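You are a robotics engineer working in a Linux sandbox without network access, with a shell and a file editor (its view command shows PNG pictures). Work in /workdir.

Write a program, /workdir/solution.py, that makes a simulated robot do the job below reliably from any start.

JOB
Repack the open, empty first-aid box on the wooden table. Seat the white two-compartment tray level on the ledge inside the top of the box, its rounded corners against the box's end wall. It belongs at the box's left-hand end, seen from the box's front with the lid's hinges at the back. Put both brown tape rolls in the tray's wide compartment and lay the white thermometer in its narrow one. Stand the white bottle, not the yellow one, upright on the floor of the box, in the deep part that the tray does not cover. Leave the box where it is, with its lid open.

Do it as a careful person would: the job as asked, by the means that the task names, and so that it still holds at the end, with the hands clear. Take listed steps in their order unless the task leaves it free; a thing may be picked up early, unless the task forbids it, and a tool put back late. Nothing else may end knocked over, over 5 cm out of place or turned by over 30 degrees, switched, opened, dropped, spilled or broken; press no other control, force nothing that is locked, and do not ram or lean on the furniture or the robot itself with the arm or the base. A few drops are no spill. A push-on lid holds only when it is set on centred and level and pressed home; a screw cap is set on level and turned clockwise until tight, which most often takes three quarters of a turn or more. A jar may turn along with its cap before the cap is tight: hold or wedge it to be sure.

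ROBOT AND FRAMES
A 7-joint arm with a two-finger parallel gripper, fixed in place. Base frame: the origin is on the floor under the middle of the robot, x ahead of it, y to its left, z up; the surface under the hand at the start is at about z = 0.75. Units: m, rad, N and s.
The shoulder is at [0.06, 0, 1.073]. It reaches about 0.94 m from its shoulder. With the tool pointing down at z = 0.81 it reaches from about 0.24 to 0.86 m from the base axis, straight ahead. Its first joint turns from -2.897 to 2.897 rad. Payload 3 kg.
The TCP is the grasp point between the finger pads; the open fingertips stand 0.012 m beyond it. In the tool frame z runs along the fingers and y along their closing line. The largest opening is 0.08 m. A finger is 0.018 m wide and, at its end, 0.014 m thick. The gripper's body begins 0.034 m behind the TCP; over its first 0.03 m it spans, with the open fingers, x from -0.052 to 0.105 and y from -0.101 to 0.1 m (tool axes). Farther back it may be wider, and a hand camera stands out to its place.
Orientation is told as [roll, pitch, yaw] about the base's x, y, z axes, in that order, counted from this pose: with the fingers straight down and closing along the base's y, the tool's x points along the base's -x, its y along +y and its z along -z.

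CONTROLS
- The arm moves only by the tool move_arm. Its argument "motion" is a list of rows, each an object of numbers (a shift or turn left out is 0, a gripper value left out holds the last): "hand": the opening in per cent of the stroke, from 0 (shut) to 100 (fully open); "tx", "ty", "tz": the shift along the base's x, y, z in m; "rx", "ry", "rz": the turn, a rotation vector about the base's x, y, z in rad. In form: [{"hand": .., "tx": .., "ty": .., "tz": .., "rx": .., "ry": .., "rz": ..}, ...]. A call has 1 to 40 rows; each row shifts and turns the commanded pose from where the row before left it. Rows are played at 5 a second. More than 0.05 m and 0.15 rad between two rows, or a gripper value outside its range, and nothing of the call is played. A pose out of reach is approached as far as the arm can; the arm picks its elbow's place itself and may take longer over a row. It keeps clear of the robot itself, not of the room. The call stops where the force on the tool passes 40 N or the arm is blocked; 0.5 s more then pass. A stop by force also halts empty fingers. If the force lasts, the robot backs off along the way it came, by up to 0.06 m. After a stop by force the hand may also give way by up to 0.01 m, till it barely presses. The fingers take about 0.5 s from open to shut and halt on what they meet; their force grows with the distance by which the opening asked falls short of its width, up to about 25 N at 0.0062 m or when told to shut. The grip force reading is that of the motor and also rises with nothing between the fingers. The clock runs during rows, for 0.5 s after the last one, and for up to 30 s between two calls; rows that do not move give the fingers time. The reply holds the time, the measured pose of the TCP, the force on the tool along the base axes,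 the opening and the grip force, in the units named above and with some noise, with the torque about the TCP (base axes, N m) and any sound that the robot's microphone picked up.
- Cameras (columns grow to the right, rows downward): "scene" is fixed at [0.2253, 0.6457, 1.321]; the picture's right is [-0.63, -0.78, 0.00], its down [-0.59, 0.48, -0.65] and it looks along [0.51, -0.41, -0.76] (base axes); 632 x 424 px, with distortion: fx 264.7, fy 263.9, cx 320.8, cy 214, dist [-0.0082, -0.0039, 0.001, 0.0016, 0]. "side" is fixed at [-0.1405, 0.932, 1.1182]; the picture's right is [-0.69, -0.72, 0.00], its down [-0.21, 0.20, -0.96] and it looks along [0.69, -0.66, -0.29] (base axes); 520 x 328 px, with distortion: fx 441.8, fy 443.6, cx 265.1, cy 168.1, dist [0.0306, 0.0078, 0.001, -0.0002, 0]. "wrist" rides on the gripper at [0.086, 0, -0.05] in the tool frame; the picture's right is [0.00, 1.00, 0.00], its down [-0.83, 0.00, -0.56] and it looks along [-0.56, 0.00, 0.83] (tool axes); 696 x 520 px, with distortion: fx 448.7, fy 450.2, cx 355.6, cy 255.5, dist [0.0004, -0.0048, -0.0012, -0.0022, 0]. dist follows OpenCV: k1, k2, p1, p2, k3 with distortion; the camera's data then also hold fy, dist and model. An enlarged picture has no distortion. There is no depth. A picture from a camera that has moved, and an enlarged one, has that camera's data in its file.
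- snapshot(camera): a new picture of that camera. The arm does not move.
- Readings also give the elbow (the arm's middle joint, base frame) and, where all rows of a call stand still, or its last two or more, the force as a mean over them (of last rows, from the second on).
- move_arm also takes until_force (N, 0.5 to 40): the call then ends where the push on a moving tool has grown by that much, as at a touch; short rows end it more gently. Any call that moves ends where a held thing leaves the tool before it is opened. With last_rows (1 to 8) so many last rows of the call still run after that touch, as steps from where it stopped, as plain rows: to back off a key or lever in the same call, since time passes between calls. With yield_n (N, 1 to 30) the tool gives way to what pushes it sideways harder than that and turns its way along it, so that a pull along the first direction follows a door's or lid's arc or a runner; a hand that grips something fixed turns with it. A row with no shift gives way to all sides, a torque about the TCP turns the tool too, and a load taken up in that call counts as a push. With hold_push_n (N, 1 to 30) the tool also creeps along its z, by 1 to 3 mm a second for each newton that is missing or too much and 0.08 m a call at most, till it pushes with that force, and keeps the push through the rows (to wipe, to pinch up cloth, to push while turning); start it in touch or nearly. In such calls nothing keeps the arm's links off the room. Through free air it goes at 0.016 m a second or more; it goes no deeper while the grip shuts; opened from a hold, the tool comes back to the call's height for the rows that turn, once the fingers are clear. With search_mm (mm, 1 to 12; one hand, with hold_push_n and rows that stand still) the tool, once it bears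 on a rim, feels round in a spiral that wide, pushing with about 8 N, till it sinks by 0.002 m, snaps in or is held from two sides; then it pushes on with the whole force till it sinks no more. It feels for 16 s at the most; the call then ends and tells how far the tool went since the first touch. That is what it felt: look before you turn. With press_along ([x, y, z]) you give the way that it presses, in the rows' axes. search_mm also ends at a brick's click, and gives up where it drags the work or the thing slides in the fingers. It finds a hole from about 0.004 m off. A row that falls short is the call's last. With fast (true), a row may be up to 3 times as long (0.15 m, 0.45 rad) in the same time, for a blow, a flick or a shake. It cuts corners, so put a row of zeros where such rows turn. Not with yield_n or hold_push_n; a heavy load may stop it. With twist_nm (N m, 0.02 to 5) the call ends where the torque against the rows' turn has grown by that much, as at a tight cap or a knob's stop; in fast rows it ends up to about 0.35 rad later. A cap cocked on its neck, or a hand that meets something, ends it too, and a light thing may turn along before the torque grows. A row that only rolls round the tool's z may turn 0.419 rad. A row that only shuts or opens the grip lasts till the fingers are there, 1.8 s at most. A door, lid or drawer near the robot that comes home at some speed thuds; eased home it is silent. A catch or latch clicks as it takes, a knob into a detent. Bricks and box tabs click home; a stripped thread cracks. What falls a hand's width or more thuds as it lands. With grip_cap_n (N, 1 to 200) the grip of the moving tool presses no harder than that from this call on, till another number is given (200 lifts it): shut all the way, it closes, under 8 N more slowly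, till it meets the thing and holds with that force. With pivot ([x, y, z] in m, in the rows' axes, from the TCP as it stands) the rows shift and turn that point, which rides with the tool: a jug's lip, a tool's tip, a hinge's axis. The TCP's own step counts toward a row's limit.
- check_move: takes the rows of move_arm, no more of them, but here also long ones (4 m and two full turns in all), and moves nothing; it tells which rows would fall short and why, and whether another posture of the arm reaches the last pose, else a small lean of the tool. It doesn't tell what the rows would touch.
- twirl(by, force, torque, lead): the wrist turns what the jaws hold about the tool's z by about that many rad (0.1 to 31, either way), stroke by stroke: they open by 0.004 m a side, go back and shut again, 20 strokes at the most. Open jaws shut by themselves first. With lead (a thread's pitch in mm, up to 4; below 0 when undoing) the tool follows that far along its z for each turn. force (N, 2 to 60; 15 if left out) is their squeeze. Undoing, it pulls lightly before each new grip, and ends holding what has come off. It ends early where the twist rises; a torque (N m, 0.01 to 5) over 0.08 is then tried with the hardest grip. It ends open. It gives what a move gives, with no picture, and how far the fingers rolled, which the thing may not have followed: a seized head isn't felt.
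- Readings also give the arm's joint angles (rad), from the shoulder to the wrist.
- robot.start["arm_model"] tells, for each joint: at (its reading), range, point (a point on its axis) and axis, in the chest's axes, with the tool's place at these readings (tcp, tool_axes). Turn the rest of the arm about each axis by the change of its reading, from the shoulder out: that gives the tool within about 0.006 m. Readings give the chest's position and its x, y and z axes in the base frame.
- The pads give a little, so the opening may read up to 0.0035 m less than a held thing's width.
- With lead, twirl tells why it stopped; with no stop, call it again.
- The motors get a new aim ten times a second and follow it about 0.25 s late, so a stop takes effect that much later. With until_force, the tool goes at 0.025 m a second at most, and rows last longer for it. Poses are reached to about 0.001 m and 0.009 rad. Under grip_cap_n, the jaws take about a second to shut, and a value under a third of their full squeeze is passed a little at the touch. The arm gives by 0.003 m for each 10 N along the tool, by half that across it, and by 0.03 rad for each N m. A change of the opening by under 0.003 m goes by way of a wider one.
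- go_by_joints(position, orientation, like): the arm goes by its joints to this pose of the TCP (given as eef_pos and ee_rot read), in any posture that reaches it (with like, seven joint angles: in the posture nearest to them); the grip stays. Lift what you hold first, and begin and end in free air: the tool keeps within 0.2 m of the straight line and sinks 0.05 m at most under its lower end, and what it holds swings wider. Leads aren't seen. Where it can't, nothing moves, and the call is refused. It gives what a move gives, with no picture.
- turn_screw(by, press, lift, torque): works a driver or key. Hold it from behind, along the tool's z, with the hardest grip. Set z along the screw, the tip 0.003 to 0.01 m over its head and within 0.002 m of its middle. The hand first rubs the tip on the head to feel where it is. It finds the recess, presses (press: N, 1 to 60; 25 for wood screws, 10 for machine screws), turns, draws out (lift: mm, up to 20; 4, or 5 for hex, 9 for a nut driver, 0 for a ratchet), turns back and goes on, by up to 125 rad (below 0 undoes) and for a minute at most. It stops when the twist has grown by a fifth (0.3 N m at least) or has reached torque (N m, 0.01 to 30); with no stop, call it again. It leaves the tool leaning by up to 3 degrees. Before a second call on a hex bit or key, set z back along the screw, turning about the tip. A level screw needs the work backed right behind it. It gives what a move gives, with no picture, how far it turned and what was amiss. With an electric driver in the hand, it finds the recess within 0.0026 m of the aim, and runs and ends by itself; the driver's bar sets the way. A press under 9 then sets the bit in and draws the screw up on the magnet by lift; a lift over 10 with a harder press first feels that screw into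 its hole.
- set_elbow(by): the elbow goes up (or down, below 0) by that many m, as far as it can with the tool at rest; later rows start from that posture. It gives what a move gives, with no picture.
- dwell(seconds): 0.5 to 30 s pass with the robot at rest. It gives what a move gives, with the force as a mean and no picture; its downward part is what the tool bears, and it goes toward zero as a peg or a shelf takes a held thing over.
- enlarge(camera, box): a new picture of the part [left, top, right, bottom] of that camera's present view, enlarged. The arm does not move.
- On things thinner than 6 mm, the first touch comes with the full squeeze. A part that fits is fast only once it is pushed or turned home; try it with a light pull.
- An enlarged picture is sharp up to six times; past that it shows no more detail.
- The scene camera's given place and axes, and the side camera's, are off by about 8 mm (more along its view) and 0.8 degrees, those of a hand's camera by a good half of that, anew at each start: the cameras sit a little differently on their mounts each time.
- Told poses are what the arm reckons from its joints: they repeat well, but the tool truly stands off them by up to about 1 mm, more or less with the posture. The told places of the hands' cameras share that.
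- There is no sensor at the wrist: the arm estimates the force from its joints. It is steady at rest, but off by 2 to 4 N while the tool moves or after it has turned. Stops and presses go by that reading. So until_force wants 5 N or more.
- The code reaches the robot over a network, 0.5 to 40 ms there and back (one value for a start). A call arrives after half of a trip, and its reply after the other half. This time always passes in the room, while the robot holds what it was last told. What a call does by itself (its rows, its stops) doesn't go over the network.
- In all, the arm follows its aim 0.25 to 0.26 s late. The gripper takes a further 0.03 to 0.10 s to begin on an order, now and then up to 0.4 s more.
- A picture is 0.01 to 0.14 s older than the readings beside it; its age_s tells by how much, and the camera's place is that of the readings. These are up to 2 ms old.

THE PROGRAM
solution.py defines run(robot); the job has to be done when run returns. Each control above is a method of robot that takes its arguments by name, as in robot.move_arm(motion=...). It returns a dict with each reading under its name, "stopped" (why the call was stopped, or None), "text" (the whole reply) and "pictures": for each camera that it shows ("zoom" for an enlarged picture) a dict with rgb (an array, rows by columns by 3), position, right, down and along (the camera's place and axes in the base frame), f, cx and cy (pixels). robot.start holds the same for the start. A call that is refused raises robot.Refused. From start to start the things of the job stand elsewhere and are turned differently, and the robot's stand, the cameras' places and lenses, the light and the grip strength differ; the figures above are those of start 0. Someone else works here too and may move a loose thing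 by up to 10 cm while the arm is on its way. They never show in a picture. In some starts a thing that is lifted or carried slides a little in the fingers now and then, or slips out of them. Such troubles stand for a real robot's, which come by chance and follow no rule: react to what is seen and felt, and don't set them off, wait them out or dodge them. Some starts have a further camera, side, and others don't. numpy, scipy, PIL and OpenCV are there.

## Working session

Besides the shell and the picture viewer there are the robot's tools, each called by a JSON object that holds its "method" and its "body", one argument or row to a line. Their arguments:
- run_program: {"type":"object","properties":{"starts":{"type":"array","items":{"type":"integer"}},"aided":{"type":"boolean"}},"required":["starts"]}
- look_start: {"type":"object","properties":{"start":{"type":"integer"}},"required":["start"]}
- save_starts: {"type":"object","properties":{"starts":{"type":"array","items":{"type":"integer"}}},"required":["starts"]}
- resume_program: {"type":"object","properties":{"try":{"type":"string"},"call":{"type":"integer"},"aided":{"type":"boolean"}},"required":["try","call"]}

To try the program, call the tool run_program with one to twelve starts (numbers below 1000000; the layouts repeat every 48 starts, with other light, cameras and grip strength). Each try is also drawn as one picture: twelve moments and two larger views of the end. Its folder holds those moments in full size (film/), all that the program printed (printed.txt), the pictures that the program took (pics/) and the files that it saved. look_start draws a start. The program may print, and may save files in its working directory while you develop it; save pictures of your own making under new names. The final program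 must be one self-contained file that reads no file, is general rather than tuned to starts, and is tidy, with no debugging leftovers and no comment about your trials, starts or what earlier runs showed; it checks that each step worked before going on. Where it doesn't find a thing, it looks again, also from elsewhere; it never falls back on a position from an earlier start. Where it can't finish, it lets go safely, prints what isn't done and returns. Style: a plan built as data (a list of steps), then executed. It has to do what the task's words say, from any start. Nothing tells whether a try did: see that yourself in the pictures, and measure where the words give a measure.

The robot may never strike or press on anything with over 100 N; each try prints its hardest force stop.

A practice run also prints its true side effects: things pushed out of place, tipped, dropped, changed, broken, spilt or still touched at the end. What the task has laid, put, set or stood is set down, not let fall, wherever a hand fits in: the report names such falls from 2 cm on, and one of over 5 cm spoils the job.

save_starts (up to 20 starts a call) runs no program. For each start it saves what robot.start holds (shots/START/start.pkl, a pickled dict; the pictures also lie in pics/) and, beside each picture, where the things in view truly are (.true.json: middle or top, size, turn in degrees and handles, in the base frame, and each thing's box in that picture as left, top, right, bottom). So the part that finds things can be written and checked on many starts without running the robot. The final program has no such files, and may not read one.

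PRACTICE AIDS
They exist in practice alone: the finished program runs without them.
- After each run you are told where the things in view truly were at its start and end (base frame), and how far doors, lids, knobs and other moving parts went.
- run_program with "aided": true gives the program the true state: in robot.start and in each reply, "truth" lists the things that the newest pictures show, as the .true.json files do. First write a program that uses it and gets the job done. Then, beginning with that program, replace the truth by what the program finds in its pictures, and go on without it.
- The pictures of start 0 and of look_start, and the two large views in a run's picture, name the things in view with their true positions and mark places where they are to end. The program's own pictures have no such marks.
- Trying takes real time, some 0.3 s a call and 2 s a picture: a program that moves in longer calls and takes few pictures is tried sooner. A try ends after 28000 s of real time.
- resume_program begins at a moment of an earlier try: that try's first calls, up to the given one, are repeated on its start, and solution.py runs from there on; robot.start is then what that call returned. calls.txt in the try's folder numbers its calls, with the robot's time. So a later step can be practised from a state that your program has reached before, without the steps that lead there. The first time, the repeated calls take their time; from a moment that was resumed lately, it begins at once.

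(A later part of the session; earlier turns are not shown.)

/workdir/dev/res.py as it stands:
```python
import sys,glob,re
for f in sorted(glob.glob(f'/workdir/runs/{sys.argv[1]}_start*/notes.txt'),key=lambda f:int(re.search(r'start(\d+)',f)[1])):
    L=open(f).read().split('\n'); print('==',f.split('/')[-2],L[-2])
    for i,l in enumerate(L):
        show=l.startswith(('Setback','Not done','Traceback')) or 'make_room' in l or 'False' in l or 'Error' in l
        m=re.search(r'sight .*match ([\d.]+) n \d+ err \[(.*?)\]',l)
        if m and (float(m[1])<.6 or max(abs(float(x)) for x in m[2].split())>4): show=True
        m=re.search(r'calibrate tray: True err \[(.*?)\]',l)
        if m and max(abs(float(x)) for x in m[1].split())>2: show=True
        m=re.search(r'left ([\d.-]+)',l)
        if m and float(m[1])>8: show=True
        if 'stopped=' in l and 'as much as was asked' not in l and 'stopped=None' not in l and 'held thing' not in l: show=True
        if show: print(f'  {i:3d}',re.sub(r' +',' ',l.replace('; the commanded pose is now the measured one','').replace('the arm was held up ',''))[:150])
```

{"method": "run_program", "body": {
  "starts": [48,49,50,52,53,54,55,57,59,60,61,63],
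  "aided": true
}}

```text
start 48: the program ran to its end; ended at 295 s after 177 calls; force stops 0; side effects: none; picture: runs/027_start48/film.png
truly, at the start (base frame, m): lift-out tray middle [0.509, 0.246, 0.766], turned -72.0 degrees; first-aid box ledge top [0.777, 0.294, 0.814], turned -89.0 degrees; plaster tape roll middle [0.512, 0.38, 0.762], turned -105.0 degrees; wide tray well top [0.503, 0.265, 0.753], turned -72.0 degrees; plaster tape roll middle [0.36, 0.618, 0.762], turned -140.0 degrees; digital thermometer middle [0.465, 0.655, 0.755], turned 10.0 degrees; narrow tray well top [0.522, 0.208, 0.753], turned -72.0 degrees; alcohol bottle middle [0.29, 0.299, 0.806], turned -104.0 degrees; bottle cap middle [0.29, 0.299, 0.857], turned -104.0 degrees; thermometer button middle [0.412, 0.646, 0.762], slid to -0.0 (shut 0.0, open 0.001)
truly, at the end (base frame, m): lift-out tray middle [0.776, 0.293, 0.831], turned -90.0 degrees; first-aid box ledge top [0.776, 0.295, 0.814], turned -90.0 degrees; plaster tape roll middle [0.788, 0.314, 0.83], turned 32.0 degrees; wide tray well top [0.776, 0.313, 0.817], turned -90.0 degrees; plaster tape roll middle [0.739, 0.314, 0.83], turned 177.0 degrees; digital thermometer middle [0.775, 0.254, 0.823], turned -179.0 degrees; narrow tray well top [0.776, 0.253, 0.817], turned -90.0 degrees; alcohol bottle middle [0.777, 0.182, 0.809], turned 30.0 degrees; long wrapped bandage middle [0.517, 0.084, 0.762]; torn foil wrapper middle [0.612, 0.031, 0.753], its own corners [[0.592, 0.101, 0.75], [0.531, 0.041, 0.762], [0.636, -0.049, 0.77], [0.684, 0.022, 0.759]], 100% lying open; torn paper sleeve middle [0.641, 0.064, 0.754], its own corners [[0.612, 0.088, 0.754], [0.63, 0.032, 0.759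], [0.674, 0.042, 0.765], [0.654, 0.098, 0.76]], 100% lying open; paper scrap middle [0.578, -0.033, 0.754], its own corners [[0.557, -0.039, 0.75], [0.589, -0.052, 0.75], [0.593, -0.03, 0.755], [0.568, -0.014, 0.75]], 100% lying open; bottle cap middle [0.777, 0.182, 0.86], turned 30.0 degrees; bottle cap middle [0.76, -0.043, 0.839], turned -58.0 degrees; clear case lid middle [0.559, -0.148, 0.778], turned to -0.0 degrees (shut 0.0, open 95.0); short wrapped bandage middle [0.671, -0.055, 0.763]
truly, parts that move: thermometer button slides from 0 (shut) to 1 (open) mm: -0 at the start, -0 to -0 on the way, -0 at the end; clear case lid turns from 0 (shut) to 95 (open) degrees: -0 at the start, -0 to -0 on the way, -0 at the end; red latch turns from 0 (shut) to 70 (open) degrees: 70.7 at the start, 70.7 to 70.7 on the way, 70.7 at the end; first-aid box lid turns from 0 (shut) to 90 (open) degrees: 107.7 at the start, 107.7 to 108.6 on the way, 108.6 at the end; red carry handle turns from 0 (shut) to 90 (open) degrees: 0.3 at the start, 0.3 to 0.3 on the way, 0.3 at the end
The box is packed.

start 49: the program ran to its end; ended at 266 s after 169 calls; force stops 0; side effects: none; picture: runs/027_start49/film.png
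truly, at the start (base frame, m): lift-out tray middle [0.523, 0.245, 0.766], turned -44.0 degrees; first-aid box ledge top [0.777, 0.294, 0.814], turned -89.0 degrees; plaster tape roll middle [0.499, 0.427, 0.762], turned 34.0 degrees; wide tray well top [0.509, 0.259, 0.753], turned -44.0 degrees; plaster tape roll middle [0.36, 0.623, 0.762], turned -75.0 degrees; digital thermometer middle [0.312, 0.412, 0.755], turned -79.0 degrees; narrow tray well top [0.552, 0.217, 0.753], turned -44.0 degrees; alcohol bottle middle [0.231, 0.319, 0.806], turned 126.0 degrees; clear case lid middle [0.56, -0.148, 0.778], turned to -0.0 degrees (shut 0.0, open 95.0); paper scrap middle [0.578, -0.033, 0.754], its own corners [[0.557, -0.039, 0.75], [0.589, -0.052, 0.75], [0.593, -0.03, 0.755], [0.568, -0.014, 0.75]], 100% lying open; long wrapped bandage middle [0.516, 0.084, 0.762]; iodine swab sachet middle [0.57, -0.131, 0.758]; alcohol swab sachet middle [0.575, -0.125, 0.756]; torn foil wrapper middle [0.612, 0.031, 0.753], its own corners [[0.592, 0.102, 0.75], [0.531, 0.041, 0.762], [0.636, -0.049, 0.77], [0.684, 0.022, 0.759]], 100% lying open; clear plastic case middle [0.559, -0.148, 0.761], turned -118.0 degrees; carton flap middle [0.649, -0.12, 0.771], turned to -0.0 degrees (shut 0.0, open 88.0)
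truly, at the end (base frame, m): lift-out tray middle [0.778, 0.292, 0.831], turned -90.0 degrees; first-aid box ledge top [0.777, 0.295, 0.814], turned -90.0 degrees; plaster tape roll middle [0.795, 0.314, 0.83], turned 91.0 degrees; wide tray well top [0.778, 0.312, 0.817], turned -90.0 degrees; plaster tape roll middle [0.741, 0.314, 0.83], turned -121.0 degrees; digital thermometer middle [0.771, 0.252, 0.823], turned 180.0 degrees; narrow tray well top [0.778, 0.252, 0.817], turned -90.0 degrees; alcohol bottle middle [0.779, 0.183, 0.809], turned 172.0 degrees; long wrapped bandage middle [0.516, 0.084, 0.762]; torn foil wrapper middle [0.612, 0.031, 0.753], its own corners [[0.592, 0.102, 0.75], [0.531, 0.041, 0.762], [0.636, -0.049, 0.77], [0.684, 0.022, 0.759]], 100% lying open; torn paper sleeve middle [0.641, 0.064, 0.754], its own corners [[0.612, 0.088, 0.754], [0.63, 0.032, 0.759], [0.674, 0.042, 0.765], [0.654, 0.098, 0.76]], 100% lying open; paper scrap middle [0.578, -0.033, 0.754], its own corners [[0.557, -0.039, 0.75], [0.589, -0.052, 0.75], [0.593, -0.03, 0.755], [0.568, -0.014, 0.75]], 100% lying open; bottle cap middle [0.779, 0.183, 0.86], turned 172.0 degrees; bottle cap middle [0.76, -0.043, 0.839], turned -58.0 degrees; clear case lid middle [0.56, -0.148, 0.778], turned to -0.0 degrees (shut 0.0, open 95.0); short wrapped bandage middle [0.671, -0.055, 0.763]
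truly, parts that move: clear case lid turns from 0 (shut) to 95 (open) degrees: -0 at the start, -0 to -0 on the way, -0 at the end; carton flap turns from 0 (shut) to 88 (open) degrees: -0 at the start, -0 to -0 on the way, -0 at the end; thermometer button slides from 0 (shut) to 1 (open) mm: -0 at the start, -0 to -0 on the way, -0 at the end; red latch turns from 0 (shut) to 70 (open) degrees: 70.7 at the start, 70.7 to 70.7 on the way, 70.7 at the end; first-aid box lid turns from 0 (shut) to 90 (open) degrees: 107.7 at the start, 107.7 to 108 on the way, 108 at the end; red carry handle turns from 0 (shut) to 90 (open) degrees: 0.3 at the start, 0.3 to 0.4 on the way, 0.4 at the end
The box is packed.

start 50: the program ran to its end; ended at 384 s after 236 calls; force stops 0; side effects: none; picture: runs/027_start50/film.png
truly, at the start (base frame, m): lift-out tray middle [0.574, 0.249, 0.766], turned 58.0 degrees; first-aid box ledge top [0.777, 0.294, 0.814], turned -89.0 degrees; plaster tape roll middle [0.531, 0.438, 0.762], turned -147.0 degrees; wide tray well top [0.563, 0.232, 0.753], turned 58.0 degrees; plaster tape roll middle [0.301, 0.602, 0.762], turned -2.0 degrees; digital thermometer middle [0.385, 0.531, 0.755], turned 99.0 degrees; narrow tray well top [0.595, 0.283, 0.753], turned 58.0 degrees; alcohol bottle middle [0.307, 0.484, 0.806], turned 114.0 degrees; bottle cap middle [0.307, 0.484, 0.857], turned 114.0 degrees
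truly, at the end (base frame, m): lift-out tray middle [0.778, 0.295, 0.831], turned -89.0 degrees; first-aid box ledge top [0.778, 0.296, 0.814], turned -90.0 degrees; plaster tape roll middle [0.791, 0.316, 0.83], turned 2.0 degrees; wide tray well top [0.778, 0.315, 0.817], turned -89.0 degrees; plaster tape roll middle [0.742, 0.317, 0.83], turned -90.0 degrees; digital thermometer middle [0.774, 0.254, 0.823], turned -180.0 degrees; narrow tray well top [0.779, 0.255, 0.817], turned -89.0 degrees; alcohol bottle middle [0.779, 0.184, 0.809], turned 78.0 degrees; long wrapped bandage middle [0.517, 0.084, 0.762]; torn foil wrapper middle [0.612, 0.031, 0.753], its own corners [[0.592, 0.101, 0.75], [0.531, 0.041, 0.762], [0.636, -0.049, 0.77], [0.684, 0.022, 0.759]], 100% lying open; torn paper sleeve middle [0.641, 0.064, 0.754], its own corners [[0.612, 0.088, 0.754], [0.63, 0.032, 0.759], [0.674, 0.042, 0.765], [0.654, 0.098, 0.76]], 100% lying open; paper scrap middle [0.578, -0.033, 0.754], its own corners [[0.557, -0.039, 0.75], [0.589, -0.052, 0.75], [0.593, -0.03, 0.755], [0.568, -0.014, 0.75]], 100% lying open; bottle cap middle [0.779, 0.184, 0.86], turned 78.0 degrees; bottle cap middle [0.76, -0.043, 0.839], turned -58.0 degrees; clear case lid middle [0.559, -0.148, 0.778], turned to -0.0 degrees (shut 0.0, open 95.0); short wrapped bandage middle [0.671, -0.055, 0.763]
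truly, parts that move: clear case lid turns from 0 (shut) to 95 (open) degrees: -0 at the start, -0 to -0 on the way, -0 at the end; red latch turns from 0 (shut) to 70 (open) degrees: 70.7 at the start, 70.7 to 70.7 on the way, 70.7 at the end; first-aid box lid turns from 0 (shut) to 90 (open) degrees: 107.7 at the start, 107.7 to 108.1 on the way, 108 at the end; red carry handle turns from 0 (shut) to 90 (open) degrees: 0.3 at the start, 0.3 to 0.4 on the way, 0.4 at the end; thermometer button slides from 0 (shut) to 1 (open) mm: -0 at the start, -0 to -0 on the way, -0 at the end
The box is packed.

start 52: the program ran to its end; ended at 277 s after 167 calls; force stops 0; side effects: none; picture: runs/027_start52/film.png
truly, at the start (base frame, m): lift-out tray middle [0.611, 0.206, 0.766], turned 74.0 degrees; first-aid box ledge top [0.827, 0.244, 0.814], turned -89.0 degrees; plaster tape roll middle [0.524, 0.567, 0.762], turned 81.0 degrees; wide tray well top [0.605, 0.187, 0.753], turned 74.0 degrees; plaster tape roll middle [0.457, 0.417, 0.762], turned 81.0 degrees; digital thermometer middle [0.344, 0.604, 0.755], turned -115.0 degrees; narrow tray well top [0.622, 0.244, 0.753], turned 74.0 degrees; alcohol bottle middle [0.359, 0.306, 0.806], turned 165.0 degrees; bottle cap middle [0.359, 0.306, 0.857], turned 165.0 degrees; long wrapped bandage middle [0.567, 0.034, 0.762]; long gauze roll middle [0.719, 0.39, 0.763]
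truly, at the end (base frame, m): lift-out tray middle [0.827, 0.243, 0.831], turned -90.0 degrees; first-aid box ledge top [0.827, 0.245, 0.814], turned -90.0 degrees; plaster tape roll middle [0.839, 0.264, 0.83], turned 143.0 degrees; wide tray well top [0.827, 0.263, 0.817], turned -90.0 degrees; plaster tape roll middle [0.791, 0.265, 0.83], turned 32.0 degrees; digital thermometer middle [0.826, 0.203, 0.823], turned -179.0 degrees; narrow tray well top [0.827, 0.203, 0.817], turned -90.0 degrees; alcohol bottle middle [0.829, 0.132, 0.809], turned -70.0 degrees; long wrapped bandage middle [0.567, 0.034, 0.762]; torn foil wrapper middle [0.662, -0.019, 0.753], its own corners [[0.642, 0.051, 0.75], [0.581, -0.009, 0.762], [0.686, -0.099, 0.77], [0.734, -0.028, 0.759]], 100% lying open; torn paper sleeve middle [0.691, 0.014, 0.754], its own corners [[0.662, 0.038, 0.754], [0.68, -0.018, 0.759], [0.724, -0.008, 0.765], [0.704, 0.047, 0.76]], 100% lying open; paper scrap middle [0.628, -0.083, 0.754], its own corners [[0.607, -0.089, 0.75], [0.639, -0.102, 0.75], [0.643, -0.08, 0.755], [0.618, -0.064, 0.75]], 100% lying open; bottle cap middle [0.829, 0.132, 0.86], turned -70.0 degrees
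truly, parts that move: red latch turns from 0 (shut) to 70 (open) degrees: 70.7 at the start, 70.7 to 70.7 on the way, 70.7 at the end; first-aid box lid turns from 0 (shut) to 90 (open) degrees: 107.7 at the start, 107.7 to 108 on the way, 108 at the end; red carry handle turns from 0 (shut) to 90 (open) degrees: 0.3 at the start, 0.3 to 0.4 on the way, 0.4 at the end; thermometer button slides from 0 (shut) to 1 (open) mm: -0 at the start, -0 to -0 on the way, -0 at the end
The box is packed.

start 53: the program ran to its end; ended at 329 s after 186 calls; force stops 0; side effects: alcohol bottle tipped; picture: runs/027_start53/film.png
truly, at the start (base frame, m): lift-out tray middle [0.515, 0.394, 0.766], turned -172.0 degrees; first-aid box ledge top [0.777, 0.294, 0.814], turned -89.0 degrees; plaster tape roll middle [0.472, 0.626, 0.762], turned 17.0 degrees; wide tray well top [0.535, 0.397, 0.753], turned -172.0 degrees; plaster tape roll middle [0.444, 0.169, 0.762], turned 16.0 degrees; digital thermometer middle [0.341, 0.362, 0.755], turned -118.0 degrees; narrow tray well top [0.475, 0.388, 0.753], turned -172.0 degrees; alcohol bottle middle [0.251, 0.4, 0.806], turned -43.0 degrees; long wrapped bandage middle [0.517, 0.084, 0.762]; bottle cap middle [0.251, 0.4, 0.857], turned -43.0 degrees; torn paper sleeve middle [0.641, 0.064, 0.754], its own corners [[0.612, 0.088, 0.754], [0.63, 0.032, 0.759], [0.674, 0.042, 0.765], [0.654, 0.098, 0.76]], 100% lying open; torn foil wrapper middle [0.612, 0.031, 0.753], its own corners [[0.592, 0.101, 0.75], [0.531, 0.041, 0.762], [0.636, -0.049, 0.77], [0.684, 0.022, 0.759]], 100% lying open; first-aid box middle [0.78, 0.239, 0.802], turned -89.0 degrees; paper scrap middle [0.578, -0.033, 0.754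], its own corners [[0.557, -0.039, 0.75], [0.589, -0.052, 0.75], [0.593, -0.03, 0.755], [0.568, -0.014, 0.75]], 100% lying open
truly, at the end (base frame, m): lift-out tray middle [0.777, 0.294, 0.831], turned -89.0 degrees; first-aid box ledge top [0.777, 0.295, 0.814], turned -90.0 degrees; plaster tape roll middle [0.741, 0.315, 0.83], turned -29.0 degrees; wide tray well top [0.777, 0.314, 0.817], turned -89.0 degrees; plaster tape roll middle [0.796, 0.316, 0.83], turned 153.0 degrees; digital thermometer middle [0.78, 0.252, 0.827], turned -178.0 degrees; narrow tray well top [0.778, 0.254, 0.817], turned -89.0 degrees; alcohol bottle middle [0.246, 0.324, 0.771], turned -4.0 degrees; long wrapped bandage middle [0.517, 0.084, 0.762]; torn foil wrapper middle [0.612, 0.031, 0.753], its own corners [[0.592, 0.101, 0.75], [0.531, 0.041, 0.762], [0.636, -0.049, 0.77], [0.684, 0.022, 0.759]], 100% lying open; torn paper sleeve middle [0.641, 0.064, 0.754], its own corners [[0.612, 0.088, 0.754], [0.63, 0.032, 0.759], [0.674, 0.042, 0.765], [0.654, 0.098, 0.76]], 100% lying open; paper scrap middle [0.578, -0.033, 0.754], its own corners [[0.557, -0.039, 0.75], [0.589, -0.052, 0.75], [0.593, -0.03, 0.755], [0.568, -0.014, 0.75]], 100% lying open; bottle cap middle [0.243, 0.274, 0.772], turned -4.0 degrees; bottle cap middle [0.76, -0.043, 0.839], turned -58.0 degrees; clear case lid middle [0.559, -0.148, 0.778], turned to -0.0 degrees (shut 0.0, open 95.0); short wrapped bandage middle [0.671, -0.055, 0.763]
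truly, parts that move: thermometer button slides from 0 (shut) to 1 (open) mm: -0 at the start, -0 to -0 on the way, -0 at the end; clear case lid turns from 0 (shut) to 95 (open) degrees: -0 at the start, -0 to -0 on the way, -0 at the end; red latch turns from 0 (shut) to 70 (open) degrees: 70.7 at the start, 70.7 to 70.7 on the way, 70.7 at the end; first-aid box lid turns from 0 (shut) to 90 (open) degrees: 107.7 at the start, 107.7 to 108.3 on the way, 108.3 at the end; red carry handle turns from 0 (shut) to 90 (open) degrees: 0.3 at the start, 0.3 to 0.3 on the way, 0.3 at the end
Not done: stand the white bottle in the deep part of the box.

start 54: the program ran to its end; ended at 288 s after 172 calls; force stops 0; side effects: none; picture: runs/027_start54/film.png
truly, at the start (base frame, m): lift-out tray middle [0.58, 0.286, 0.766], turned -99.0 degrees; first-aid box ledge top [0.827, 0.294, 0.814], turned -89.0 degrees; plaster tape roll middle [0.622, 0.529, 0.762], turned 178.0 degrees; wide tray well top [0.583, 0.306, 0.753], turned -99.0 degrees; plaster tape roll middle [0.309, 0.31, 0.762], turned 31.0 degrees; digital thermometer middle [0.426, 0.582, 0.755], turned -58.0 degrees; narrow tray well top [0.574, 0.246, 0.753], turned -99.0 degrees; alcohol bottle middle [0.374, 0.475, 0.806], turned -27.0 degrees; first-aid box well top [0.829, 0.183, 0.753], turned -89.0 degrees; clear case lid middle [0.61, -0.148, 0.778], turned to -0.0 degrees (shut 0.0, open 95.0); iodine swab sachet middle [0.62, -0.131, 0.758]; clear plastic case middle [0.609, -0.148, 0.761], turned -118.0 degrees; alcohol swab sachet middle [0.625, -0.125, 0.756]; alcohol swab sachet middle [0.596, -0.173, 0.756]; paper scrap middle [0.628, -0.033, 0.754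], its own corners [[0.607, -0.039, 0.75], [0.639, -0.052, 0.75], [0.643, -0.03, 0.755], [0.618, -0.014, 0.75]], 100% lying open; cough syrup carton middle [0.665, -0.184, 0.771], turned -28.0 degrees
truly, at the end (base frame, m): lift-out tray middle [0.828, 0.293, 0.831], turned -90.0 degrees; first-aid box ledge top [0.827, 0.295, 0.814], turned -89.0 degrees; plaster tape roll middle [0.786, 0.314, 0.83], turned 141.0 degrees; wide tray well top [0.828, 0.313, 0.817], turned -90.0 degrees; plaster tape roll middle [0.839, 0.314, 0.83], turned -147.0 degrees; digital thermometer middle [0.822, 0.252, 0.823], turned -180.0 degrees; narrow tray well top [0.828, 0.253, 0.817], turned -90.0 degrees; alcohol bottle middle [0.828, 0.18, 0.809], turned 152.0 degrees; first-aid box well top [0.829, 0.183, 0.753], turned -89.0 degrees; long wrapped bandage middle [0.566, 0.084, 0.762]; torn foil wrapper middle [0.662, 0.031, 0.753], its own corners [[0.642, 0.102, 0.75], [0.581, 0.041, 0.762], [0.686, -0.049, 0.77], [0.734, 0.022, 0.759]], 100% lying open; paper scrap middle [0.628, -0.033, 0.754], its own corners [[0.607, -0.039, 0.75], [0.639, -0.052, 0.75], [0.643, -0.03, 0.755], [0.618, -0.014, 0.75]], 100% lying open; torn paper sleeve middle [0.691, 0.064, 0.754], its own corners [[0.662, 0.088, 0.754], [0.68, 0.032, 0.759], [0.724, 0.042, 0.765], [0.704, 0.098, 0.76]], 100% lying open; bottle cap middle [0.828, 0.18, 0.86], turned 152.0 degrees; clear case lid middle [0.61, -0.148, 0.778], turned to -0.0 degrees (shut 0.0, open 95.0)
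truly, parts that move: clear case lid turns from 0 (shut) to 95 (open) degrees: -0 at the start, -0 to -0 on the way, -0 at the end; red latch turns from 0 (shut) to 70 (open) degrees: 70.7 at the start, 70.7 to 70.7 on the way, 70.7 at the end; first-aid box lid turns from 0 (shut) to 90 (open) degrees: 107.7 at the start, 107.7 to 107.7 on the way, 107.7 at the end; red carry handle turns from 0 (shut) to 90 (open) degrees: 0.3 at the start, 0.3 to 0.3 on the way, 0.3 at the end; thermometer button slides from 0 (shut) to 1 (open) mm: -0 at the start, -0 to -0 on the way, -0 at the end
The box is packed.

start 55: the program ran to its end; ended at 272 s after 169 calls; force stops 0; side effects: none; picture: runs/027_start55/film.png
truly, at the start (base frame, m): lift-out tray middle [0.54, 0.27, 0.766], turned -90.0 degrees; first-aid box ledge top [0.777, 0.294, 0.814], turned -89.0 degrees; plaster tape roll middle [0.556, 0.4, 0.762], turned 23.0 degrees; wide tray well top [0.54, 0.29, 0.753], turned -90.0 degrees; plaster tape roll middle [0.317, 0.455, 0.762], turned -6.0 degrees; digital thermometer middle [0.425, 0.481, 0.755], turned 59.0 degrees; narrow tray well top [0.54, 0.23, 0.753], turned -90.0 degrees; alcohol bottle middle [0.42, 0.153, 0.806], turned -143.0 degrees; bottle cap middle [0.42, 0.153, 0.857], turned -143.0 degrees; thermometer button middle [0.398, 0.435, 0.762], slid to -0.0 (shut 0.0, open 0.001); long wrapped bandage middle [0.517, 0.084, 0.762]; long gauze roll middle [0.669, 0.44, 0.763]; short gauze roll middle [0.702, 0.392, 0.764]
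truly, at the end (base frame, m): lift-out tray middle [0.778, 0.293, 0.831], turned -89.0 degrees; first-aid box ledge top [0.777, 0.295, 0.814], turned -90.0 degrees; plaster tape roll middle [0.795, 0.315, 0.83], turned 82.0 degrees; wide tray well top [0.777, 0.313, 0.817], turned -89.0 degrees; plaster tape roll middle [0.741, 0.315, 0.83], turned -48.0 degrees; digital thermometer middle [0.771, 0.252, 0.823], turned -179.0 degrees; narrow tray well top [0.778, 0.253, 0.817], turned -89.0 degrees; alcohol bottle middle [0.778, 0.182, 0.809], turned -5.0 degrees; long wrapped bandage middle [0.517, 0.084, 0.762]; torn foil wrapper middle [0.612, 0.031, 0.753], its own corners [[0.592, 0.101, 0.75], [0.531, 0.041, 0.762], [0.636, -0.049, 0.77], [0.684, 0.022, 0.759]], 100% lying open; torn paper sleeve middle [0.641, 0.064, 0.754], its own corners [[0.612, 0.088, 0.754], [0.63, 0.032, 0.759], [0.674, 0.042, 0.765], [0.654, 0.098, 0.76]], 100% lying open; paper scrap middle [0.578, -0.033, 0.754], its own corners [[0.557, -0.039, 0.75], [0.589, -0.052, 0.75], [0.593, -0.03, 0.755], [0.568, -0.014, 0.75]], 100% lying open; bottle cap middle [0.778, 0.182, 0.86], turned -5.0 degrees; bottle cap middle [0.76, -0.043, 0.839], turned -58.0 degrees; clear case lid middle [0.559, -0.148, 0.778], turned to -0.0 degrees (shut 0.0, open 95.0); short wrapped bandage middle [0.671, -0.055, 0.763]
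truly, parts that move: thermometer button slides from 0 (shut) to 1 (open) mm: -0 at the start, -0 to -0 on the way, -0 at the end; clear case lid turns from 0 (shut) to 95 (open) degrees: -0 at the start, -0 to -0 on the way, -0 at the end; red latch turns from 0 (shut) to 70 (open) degrees: 70.7 at the start, 70.7 to 70.7 on the way, 70.7 at the end; first-aid box lid turns from 0 (shut) to 90 (open) degrees: 107.7 at the start, 107.7 to 108.2 on the way, 108.2 at the end; red carry handle turns from 0 (shut) to 90 (open) degrees: 0.3 at the start, 0.3 to 0.4 on the way, 0.4 at the end
The box is packed.

start 57: the program ran to its end; ended at 297 s after 178 calls; force stops 0; side effects: none; picture: runs/027_start57/film.png
truly, at the start (base frame, m): lift-out tray middle [0.559, 0.284, 0.766], turned -117.0 degrees; first-aid box ledge top [0.777, 0.294, 0.814], turned -89.0 degrees; plaster tape roll middle [0.624, 0.527, 0.762], turned 56.0 degrees; wide tray well top [0.568, 0.302, 0.753], turned -117.0 degrees; plaster tape roll middle [0.396, 0.479, 0.762], turned 22.0 degrees; digital thermometer middle [0.327, 0.643, 0.755], turned 101.0 degrees; narrow tray well top [0.541, 0.248, 0.753], turned -117.0 degrees; alcohol bottle middle [0.38, 0.072, 0.806], turned 96.0 degrees; first-aid box well top [0.779, 0.183, 0.753], turned -89.0 degrees; bottle cap middle [0.38, 0.072, 0.857], turned 96.0 degrees; long wrapped bandage middle [0.517, 0.084, 0.762]; paper scrap middle [0.578, -0.033, 0.754], its own corners [[0.557, -0.039, 0.75], [0.589, -0.052, 0.75], [0.593, -0.03, 0.755], [0.568, -0.014, 0.75]], 100% lying open; torn foil wrapper middle [0.612, 0.031, 0.753], its own corners [[0.592, 0.101, 0.75], [0.531, 0.041, 0.762], [0.636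, -0.049, 0.77], [0.684, 0.022, 0.759]], 100% lying open; clear case lid middle [0.559, -0.148, 0.778], turned to -0.0 degrees (shut 0.0, open 95.0); torn paper sleeve middle [0.641, 0.064, 0.754], its own corners [[0.612, 0.088, 0.754], [0.63, 0.032, 0.759], [0.674, 0.042, 0.765], [0.654, 0.098, 0.76]], 100% lying open; iodine swab sachet middle [0.57, -0.131, 0.758]
truly, at the end (base frame, m): lift-out tray middle [0.776, 0.294, 0.831], turned -89.0 degrees; first-aid box ledge top [0.776, 0.295, 0.814], turned -90.0 degrees; plaster tape roll middle [0.74, 0.315, 0.83], turned -7.0 degrees; wide tray well top [0.776, 0.314, 0.817], turned -89.0 degrees; plaster tape roll middle [0.788, 0.315, 0.83], turned 147.0 degrees; digital thermometer middle [0.771, 0.253, 0.823], turned -179.0 degrees; narrow tray well top [0.777, 0.254, 0.817], turned -89.0 degrees; alcohol bottle middle [0.776, 0.182, 0.809], turned -133.0 degrees; first-aid box well top [0.776, 0.184, 0.753], turned -90.0 degrees; long wrapped bandage middle [0.517, 0.084, 0.762]; torn foil wrapper middle [0.612, 0.031, 0.753], its own corners [[0.592, 0.101, 0.75], [0.531, 0.041, 0.762], [0.636, -0.049, 0.77], [0.684, 0.022, 0.759]], 100% lying open; torn paper sleeve middle [0.641, 0.064, 0.754], its own corners [[0.612, 0.088, 0.754], [0.63, 0.032, 0.759], [0.674, 0.042, 0.765], [0.654, 0.098, 0.76]], 100% lying open; paper scrap middle [0.578, -0.033, 0.754], its own corners [[0.557, -0.039, 0.75], [0.589, -0.052, 0.75], [0.593, -0.03, 0.755], [0.568, -0.014, 0.75]], 100% lying open; bottle cap middle [0.776, 0.182, 0.86], turned -133.0 degrees; bottle cap middle [0.76, -0.043, 0.839], turned -58.0 degrees; clear case lid middle [0.559, -0.148, 0.778], turned to -0.0 degrees (shut 0.0, open 95.0)
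truly, parts that move: clear case lid turns from 0 (shut) to 95 (open) degrees: -0 at the start, -0 to -0 on the way, -0 at the end; red latch turns from 0 (shut) to 70 (open) degrees: 70.7 at the start, 70.7 to 70.7 on the way, 70.7 at the end; first-aid box lid turns from 0 (shut) to 90 (open) degrees: 107.7 at the start, 107.7 to 108.7 on the way, 108.6 at the end; red carry handle turns from 0 (shut) to 90 (open) degrees: 0.3 at the start, 0.3 to 0.4 on the way, 0.4 at the end; thermometer button slides from 0 (shut) to 1 (open) mm: -0 at the start, -0 to -0 on the way, -0 at the end
The box is packed.

start 59: the program ran to its end; ended at 324 s after 183 calls; force stops 0; side effects: none; picture: runs/027_start59/film.png
truly, at the start (base frame, m): lift-out tray middle [0.539, 0.359, 0.766], turned 90.0 degrees; first-aid box ledge top [0.777, 0.344, 0.814], turned -89.0 degrees; plaster tape roll middle [0.578, 0.508, 0.762], turned 152.0 degrees; wide tray well top [0.539, 0.339, 0.753], turned 90.0 degrees; plaster tape roll middle [0.355, 0.281, 0.762], turned 105.0 degrees; digital thermometer middle [0.455, 0.561, 0.755], turned 40.0 degrees; narrow tray well top [0.539, 0.399, 0.753], turned 90.0 degrees; alcohol bottle middle [0.412, 0.117, 0.806], turned -89.0 degrees; first-aid box well top [0.779, 0.233, 0.753], turned -89.0 degrees; bottle cap middle [0.412, 0.117, 0.857], turned -89.0 degrees; long wrapped bandage middle [0.517, 0.134, 0.762]; thermometer button middle [0.414, 0.526, 0.762], slid to -0.0 (shut 0.0, open 0.001); torn foil wrapper middle [0.612, 0.081, 0.753], its own corners [[0.592, 0.151, 0.75], [0.531, 0.091, 0.762], [0.636, 0.001, 0.77], [0.684, 0.072, 0.759]], 100% lying open; torn paper sleeve middle [0.641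, 0.114, 0.754], its own corners [[0.612, 0.138, 0.754], [0.63, 0.082, 0.759], [0.674, 0.092, 0.765], [0.654, 0.148, 0.76]], 100% lying open; paper scrap middle [0.578, 0.017, 0.754], its own corners [[0.557, 0.011, 0.75], [0.589, -0.002, 0.75], [0.593, 0.02, 0.755], [0.568, 0.036, 0.75]], 100% lying open
truly, at the end (base frame, m): lift-out tray middle [0.777, 0.344, 0.831], turned -89.0 degrees; first-aid box ledge top [0.776, 0.345, 0.814], turned -90.0 degrees; plaster tape roll middle [0.741, 0.366, 0.83], turned 87.0 degrees; wide tray well top [0.776, 0.364, 0.817], turned -89.0 degrees; plaster tape roll middle [0.788, 0.366, 0.83], turned -72.0 degrees; digital thermometer middle [0.773, 0.304, 0.823], turned -179.0 degrees; narrow tray well top [0.777, 0.304, 0.817], turned -89.0 degrees; alcohol bottle middle [0.778, 0.233, 0.809], turned 51.0 degrees; long wrapped bandage middle [0.517, 0.134, 0.762]; torn foil wrapper middle [0.612, 0.081, 0.753], its own corners [[0.592, 0.151, 0.75], [0.531, 0.091, 0.762], [0.636, 0.001, 0.77], [0.684, 0.072, 0.759]], 100% lying open; paper scrap middle [0.578, 0.017, 0.754], its own corners [[0.557, 0.011, 0.75], [0.589, -0.002, 0.75], [0.593, 0.02, 0.755], [0.568, 0.036, 0.75]], 100% lying open; torn paper sleeve middle [0.641, 0.114, 0.754], its own corners [[0.612, 0.138, 0.754], [0.63, 0.082, 0.759], [0.674, 0.092, 0.765], [0.654, 0.148, 0.76]], 100% lying open; bottle cap middle [0.778, 0.233, 0.86], turned 51.0 degrees; clear case lid middle [0.559, -0.098, 0.778], turned to -0.0 degrees (shut 0.0, open 95.0); bottle cap middle [0.76, 0.007, 0.839], turned -58.0 degrees; alcohol swab sachet middle [0.575, -0.075, 0.756]
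truly, parts that move: thermometer button slides from 0 (shut) to 1 (open) mm: -0 at the start, -0 to -0 on the way, -0 at the end; clear case lid turns from 0 (shut) to 95 (open) degrees: -0 at the start, -0 to -0 on the way, -0 at the end; red latch turns from 0 (shut) to 70 (open) degrees: 70.7 at the start, 70.7 to 70.7 on the way, 70.7 at the end; first-aid box lid turns from 0 (shut) to 90 (open) degrees: 107.7 at the start, 107.7 to 108.3 on the way, 108.3 at the end; red carry handle turns from 0 (shut) to 90 (open) degrees: 0.3 at the start, 0.3 to 0.3 on the way, 0.3 at the end
The box is packed.

start 60: the program ran to its end; ended at 278 s after 169 calls; force stops 0; side effects: none; picture: runs/027_start60/film.png
truly, at the start (base frame, m): lift-out tray middle [0.52, 0.256, 0.766], turned 111.0 degrees; first-aid box ledge top [0.777, 0.294, 0.814], turned -89.0 degrees; plaster tape roll middle [0.548, 0.588, 0.762], turned -41.0 degrees; wide tray well top [0.527, 0.237, 0.753], turned 111.0 degrees; plaster tape roll middle [0.447, 0.538, 0.762], turned 164.0 degrees; digital thermometer middle [0.337, 0.619, 0.755], turned -118.0 degrees; narrow tray well top [0.506, 0.293, 0.753], turned 111.0 degrees; alcohol bottle middle [0.287, 0.417, 0.806], turned 35.0 degrees; first-aid box well top [0.779, 0.183, 0.753], turned -89.0 degrees; long wrapped bandage middle [0.516, 0.084, 0.762]; paper scrap middle [0.578, -0.033, 0.754], its own corners [[0.557, -0.039, 0.75], [0.589, -0.052, 0.75], [0.593, -0.03, 0.755], [0.568, -0.014, 0.75]], 100% lying open; torn foil wrapper middle [0.612, 0.031, 0.753], its own corners [[0.592, 0.102, 0.75], [0.531, 0.041, 0.762], [0.636, -0.049, 0.77], [0.684, 0.022, 0.759]], 100% lying open; clear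 case lid middle [0.56, -0.148, 0.778], turned to -0.0 degrees (shut 0.0, open 95.0); torn paper sleeve middle [0.641, 0.064, 0.754], its own corners [[0.612, 0.088, 0.754], [0.63, 0.032, 0.759], [0.674, 0.042, 0.765], [0.654, 0.098, 0.76]], 100% lying open; bottle cap middle [0.76, -0.043, 0.839], turned -58.0 degrees; iodine swab sachet middle [0.57, -0.131, 0.758]
truly, at the end (base frame, m): lift-out tray middle [0.778, 0.292, 0.831], turned -89.0 degrees; first-aid box ledge top [0.777, 0.295, 0.814], turned -89.0 degrees; plaster tape roll middle [0.741, 0.313, 0.83], turned -83.0 degrees; wide tray well top [0.778, 0.312, 0.817], turned -89.0 degrees; plaster tape roll middle [0.796, 0.314, 0.83], turned -147.0 degrees; digital thermometer middle [0.773, 0.251, 0.823], turned -180.0 degrees; narrow tray well top [0.778, 0.252, 0.817], turned -89.0 degrees; alcohol bottle middle [0.779, 0.182, 0.809], turned -9.0 degrees; first-aid box well top [0.778, 0.183, 0.753], turned -89.0 degrees; long wrapped bandage middle [0.516, 0.084, 0.762]; torn foil wrapper middle [0.612, 0.031, 0.753], its own corners [[0.592, 0.102, 0.75], [0.531, 0.041, 0.762], [0.636, -0.049, 0.77], [0.684, 0.022, 0.759]], 100% lying open; torn paper sleeve middle [0.641, 0.064, 0.754], its own corners [[0.612, 0.088, 0.754], [0.63, 0.032, 0.759], [0.674, 0.042, 0.765], [0.654, 0.098, 0.76]], 100% lying open; paper scrap middle [0.578, -0.033, 0.754], its own corners [[0.557, -0.039, 0.75], [0.589, -0.052, 0.75], [0.593, -0.03, 0.755], [0.568, -0.014, 0.75]], 100% lying open; bottle cap middle [0.779, 0.182, 0.86], turned -9.0 degrees; bottle cap middle [0.76, -0.043, 0.839], turned -58.0 degrees; clear case lid middle [0.56, -0.148, 0.778], turned to -0.0 degrees (shut 0.0, open 95.0)
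truly, parts that move: clear case lid turns from 0 (shut) to 95 (open) degrees: -0 at the start, -0 to -0 on the way, -0 at the end; red latch turns from 0 (shut) to 70 (open) degrees: 70.7 at the start, 70.7 to 70.7 on the way, 70.7 at the end; first-aid box lid turns from 0 (shut) to 90 (open) degrees: 107.7 at the start, 107.7 to 107.8 on the way, 107.8 at the end; red carry handle turns from 0 (shut) to 90 (open) degrees: 0.3 at the start, 0.3 to 0.3 on the way, 0.3 at the end; thermometer button slides from 0 (shut) to 1 (open) mm: -0 at the start, -0 to -0 on the way, -0 at the end
The box is packed.

start 61: the program ran to its end; ended at 376 s after 233 calls; force stops 0; side effects: none; picture: runs/027_start61/film.png
truly, at the start (base frame, m): lift-out tray middle [0.57, 0.359, 0.766], turned -160.0 degrees; first-aid box ledge top [0.695, 0.546, 0.814], turned -44.0 degrees; plaster tape roll middle [0.185, 0.584, 0.762], turned -74.0 degrees; wide tray well top [0.589, 0.366, 0.753], turned -160.0 degrees; plaster tape roll middle [0.385, 0.354, 0.762], turned -1.0 degrees; digital thermometer middle [0.161, 0.476, 0.755], turned 102.0 degrees; narrow tray well top [0.532, 0.346, 0.753], turned -160.0 degrees; alcohol bottle middle [0.434, 0.048, 0.806], turned -107.0 degrees; first-aid box well top [0.774, 0.468, 0.753], turned -44.0 degrees; bottle cap middle [0.434, 0.048, 0.857], turned -107.0 degrees; long wrapped bandage middle [0.659, 0.213, 0.762]
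truly, at the end (base frame, m): lift-out tray middle [0.695, 0.543, 0.831], turned -44.0 degrees; first-aid box ledge top [0.693, 0.546, 0.814], turned -45.0 degrees; plaster tape roll middle [0.65, 0.528, 0.83], turned 176.0 degrees; wide tray well top [0.68, 0.557, 0.817], turned -44.0 degrees; plaster tape roll middle [0.691, 0.571, 0.83], turned 135.0 degrees; digital thermometer middle [0.722, 0.513, 0.823], turned -134.0 degrees; narrow tray well top [0.723, 0.516, 0.817], turned -44.0 degrees; alcohol bottle middle [0.774, 0.465, 0.809], turned 55.0 degrees; long wrapped bandage middle [0.659, 0.213, 0.762]
truly, parts that move: thermometer button slides from 0 (shut) to 1 (open) mm: -0 at the start, -0 to -0 on the way, -0 at the end; red latch turns from 0 (shut) to 70 (open) degrees: 70.7 at the start, 70.7 to 70.7 on the way, 70.7 at the end; first-aid box lid turns from 0 (shut) to 90 (open) degrees: 107.7 at the start, 107.7 to 108.8 on the way, 108.8 at the end; red carry handle turns from 0 (shut) to 90 (open) degrees: 0.3 at the start, 0.3 to 0.4 on the way, 0.4 at the end; clear case lid turns from 0 (shut) to 95 (open) degrees: -0 at the start, -0 to -0 on the way, -0 at the end
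The box is packed.

start 63: the program ran to its end; ended at 272 s after 172 calls; force stops 0; side effects: none; picture: runs/027_start63/film.png
truly, at the start (base frame, m): lift-out tray middle [0.48, 0.205, 0.766], turned -75.0 degrees; first-aid box ledge top [0.777, 0.244, 0.814], turned -89.0 degrees; plaster tape roll middle [0.577, 0.447, 0.762], turned 155.0 degrees; wide tray well top [0.475, 0.224, 0.753], turned -75.0 degrees; plaster tape roll middle [0.261, 0.336, 0.762], turned 18.0 degrees; digital thermometer middle [0.426, 0.466, 0.755], turned 159.0 degrees; narrow tray well top [0.49, 0.166, 0.753], turned -75.0 degrees; alcohol bottle middle [0.25, 0.205, 0.806], turned -77.0 degrees; first-aid box well top [0.779, 0.133, 0.753], turned -89.0 degrees; bottle cap middle [0.25, 0.205, 0.857], turned -77.0 degrees; thermometer button middle [0.476, 0.447, 0.762], slid to -0.0 (shut 0.0, open 0.001)
truly, at the end (base frame, m): lift-out tray middle [0.778, 0.244, 0.831], turned -89.0 degrees; first-aid box ledge top [0.777, 0.246, 0.814], turned -90.0 degrees; plaster tape roll middle [0.742, 0.266, 0.83], turned 121.0 degrees; wide tray well top [0.777, 0.264, 0.817], turned -89.0 degrees; plaster tape roll middle [0.796, 0.266, 0.83], turned 121.0 degrees; digital thermometer middle [0.771, 0.205, 0.823], turned -179.0 degrees; narrow tray well top [0.778, 0.204, 0.817], turned -89.0 degrees; alcohol bottle middle [0.777, 0.135, 0.809], turned 23.0 degrees; long wrapped bandage middle [0.517, 0.034, 0.762]; bottle cap middle [0.777, 0.135, 0.86], turned 23.0 degrees; torn foil wrapper middle [0.612, -0.019, 0.753], its own corners [[0.592, 0.051, 0.75], [0.531, -0.009, 0.762], [0.636, -0.099, 0.77], [0.684, -0.028, 0.759]],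 100% lying open; torn paper sleeve middle [0.641, 0.014, 0.754], its own corners [[0.612, 0.038, 0.754], [0.63, -0.018, 0.759], [0.674, -0.008, 0.765], [0.654, 0.048, 0.76]], 100% lying open; paper scrap middle [0.578, -0.083, 0.754], its own corners [[0.557, -0.089, 0.75], [0.589, -0.102, 0.75], [0.593, -0.08, 0.755], [0.568, -0.064, 0.75]], 100% lying open; bottle cap middle [0.76, -0.093, 0.839], turned -58.0 degrees; paper scrap middle [0.737, 0.054, 0.753], its own corners [[0.738, 0.077, 0.751], [0.717, 0.049, 0.751], [0.735, 0.032, 0.753], [0.754, 0.059, 0.75]], 100% lying open; first-aid box middle [0.779, 0.19, 0.802], turned -90.0 degrees
truly, parts that move: thermometer button slides from 0 (shut) to 1 (open) mm: -0 at the start, -0 to -0 on the way, -0 at the end; clear case lid turns from 0 (shut) to 95 (open) degrees: -0 at the start, -0 to -0 on the way, -0 at the end; red latch turns from 0 (shut) to 70 (open) degrees: 70.7 at the start, 70.7 to 70.7 on the way, 70.7 at the end; first-aid box lid turns from 0 (shut) to 90 (open) degrees: 107.7 at the start, 107.7 to 108.5 on the way, 108.5 at the end; red carry handle turns from 0 (shut) to 90 (open) degrees: 0.3 at the start, 0.3 to 0.4 on the way, 0.4 at the end
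The box is packed.
```

```bash
cd /workdir && python3 dev/res.py 027 | cut -c1-150; grep -n "" runs/027_start53/notes.txt | tail -n 62 | cut -c1-170 | sed 's/  */ /g'
```

```text
== 027_start48 cpu 39 rss 236
   92 Setback: (stopped in row 28: the held thing left the tool).
== 027_start49 cpu 39 rss 230
== 027_start50 cpu 46 rss 255
   82  118 211s p24 make_room thermometer
  115 Setback: the thermometer has moved.
  138 Setback: (stopped in row 25: the held thing left the tool).
== 027_start52 cpu 36 rss 226
== 027_start53 cpu 95 rss 236
   93 Setback: (stopped in row 15: the held thing left the tool).
  105  136 232s p30 sight thermometer thermometer: True match 0.90 n 1 err [10. -0.3 -0.2] yaw 0.2 tilt 90/90
  120  161 258s p34 sight thermometer thermometer: True match 0.66 n 1 err [-0.3 -2.3 -4.5] yaw 1.5 tilt 0/90
  135 Setback: (stopped in row 4: the held thing left the tool).
  143  184 295s p39 sight thermometer thermometer: True match 0.69 n 2 err [-0.5 -2.4 -4.5] yaw 1.5 tilt 0/90
  147  184 295s p39 make_room bottle
  149 Setback: no grip on the bottle.
  151  184 295s p39 make_room bottle
  153 Setback: no grip on the bottle.
  155  184 295s p39 make_room bottle
  157 Setback: no grip on the bottle.
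  159  184 295s p39 make_room bottle
  161 Setback: no grip on the bottle.
  163  184 295s p39 make_room bottle
  165 Setback: no grip on the bottle.
  167  184 295s p39 make_room bottle
  169 Setback: no grip on the bottle.
  171  184 295s p39 make_room bottle
  173 Setback: no grip on the bottle.
  175  184 295s p39 make_room bottle
  177 Setback: no grip on the bottle.
  179  184 295s p39 make_room bottle
  181 Setback: no grip on the bottle.
  183  184 295s p39 make_room bottle
  185 Setback: no grip on the bottle.
  187  184 295s p39 make_room bottle
  189 Setback: no grip on the bottle.
  191  184 295s p39 make_room bottle
  193 Setback: no grip on the bottle.
  195  184 295s p39 make_room bottle
  197 Setback: no grip on the bottle.
  199  184 295s p39 make_room bottle
  201 Setback: no grip on the bottle.
  203  184 295s p39 make_room bottle
  205 Setback: no grip on the bottle.
  207  184 295s p39 make_room bottle
  209 Setback: no grip on the bottle.
  211  184 295s p39 make_room bottle
  213 Setback: no grip on the bottle.
  215  184 295s p39 make_room bottle
  217 Setback: no grip on the bottle.
  219  184 295s p39 make_room bottle
  221 Setback: no grip on the bottle.
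  223  184 295s p39 make_room bottle
  225 Setback: no grip on the bottle.
  227  184 295s p39 make_room bottle
  229 Setback: no grip on the bottle.
  231  184 295s p39 make_room bottle
  233 Setback: no grip on the bottle.
  235  184 295s p39 make_room bottle
  237 Setback: no grip on the bottle.
  239  184 295s p39 make_room bottle
  241 Setback: no grip on the bottle.
  243  184 295s p39 make_room bottle
  245 Setback: no grip on the bottle.
  247  184 295s p39 make_room bottle
  249 Setback: no grip on the bottle.
  251  184 295s p39 make_room bottle
  253 Setback: no grip on the bottle.
  255  184 295s p39 make_room bottle
  257 Setback: no grip on the bottle.
  259  184 295s p39 make_room bottle
  261 Setback: no grip on the bottle.
  263  184 295s p39 make_room bottle
  265 Setback: no grip on the bottle.
  267  184 295s p39 make_room bottle
  269 Setback: no grip on the bottle.
  271  184 295s p39 make_room bottle
  273 Setback: no grip on the bottle.
  275 Not done: stand the white bottle in the deep part of the box.
== 027_start54 cpu 35 rss 225
== 027_start55 cpu 41 rss 229
== 027_start57 cpu 39 rss 229
== 027_start59 cpu 47 rss 263
   32 Setback: the tray has moved.
   34  55 110s p16 sight_askew tray tray: True askew False match [0.98, 0.97] err [ 0.2 -0.2 0.5] yaw 0.0 tilt 0/0
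== 027_start60 cpu 37 rss 232
== 027_start61 cpu 36 rss 235
   35  61 116s p15 feel_down : left 10.6 w 2.4
   38  65 120s p15 feel_down : left 10.5 w 2.4
   97 Setback: (stopped in row 36: the held thing left the tool).
  120 Setback: (stopped in row 8: the held thing left the tool).
  163 Setback: (stopped in row 2: the held thing left the tool).
== 027_start63 cpu 36 rss 229
216: 184 295s p39 make_room bottle
217: 184 295s p39 best_move bottle: None
218:Setback: no grip on the bottle.
219: 184 295s p39 best_move bottle: None
220: 184 295s p39 make_room bottle
221: 184 295s p39 best_move bottle: None
222:Setback: no grip on the bottle.
223: 184 295s p39 best_move bottle: None
224: 184 295s p39 make_room bottle
225: 184 295s p39 best_move bottle: None
226:Setback: no grip on the bottle.
227: 184 295s p39 best_move bottle: None
228: 184 295s p39 make_room bottle
229: 184 295s p39 best_move bottle: None
230:Setback: no grip on the bottle.
231: 184 295s p39 best_move bottle: None
232: 184 295s p39 make_room bottle
233: 184 295s p39 best_move bottle: None
234:Setback: no grip on the bottle.
235: 184 295s p39 best_move bottle: None
236: 184 295s p39 make_room bottle
237: 184 295s p39 best_move bottle: None
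238:Setback: no grip on the bottle.
239: 184 295s p39 best_move bottle: None
240: 184 295s p39 make_room bottle
241: 184 295s p39 best_move bottle: None
242:Setback: no grip on the bottle.
243: 184 295s p39 best_move bottle: None
244: 184 295s p39 make_room bottle
245: 184 295s p39 best_move bottle: None
246:Setback: no grip on the bottle.
247: 184 295s p39 best_move bottle: None
248: 184 295s p39 make_room bottle
249: 184 295s p39 best_move bottle: None
250:Setback: no grip on the bottle.
251: 184 295s p39 best_move bottle: None
252: 184 295s p39 make_room bottle
253: 184 295s p39 best_move bottle: None
254:Setback: no grip on the bottle.
255: 184 295s p39 best_move bottle: None
256: 184 295s p39 make_room bottle
257: 184 295s p39 best_move bottle: None
258:Setback: no grip on the bottle.
259: 184 295s p39 best_move bottle: None
260: 184 295s p39 make_room bottle
261: 184 295s p39 best_move bottle: None
262:Setback: no grip on the bottle.
263: 184 295s p39 best_move bottle: None
264: 184 295s p39 make_room bottle
265: 184 295s p39 best_move bottle: None
266:Setback: no grip on the bottle.
267: 184 295s p39 best_move bottle: None
268: 184 295s p39 make_room bottle
269: 184 295s p39 best_move bottle: None
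270:Setback: no grip on the bottle.
271: 184 295s p39 best_move bottle: None
272: 184 295s p39 make_room bottle
273: 184 295s p39 best_move bottle: None
274:Setback: no grip on the bottle.
275: [call 186 t=328.6] stopped=None force=[-0.9, -0.5, -1.3] ['out of reach, approached as far as the arm can: row 1']
276:Not done: stand the white bottle in the deep part of the box.
277:cpu 95 rss 236
```

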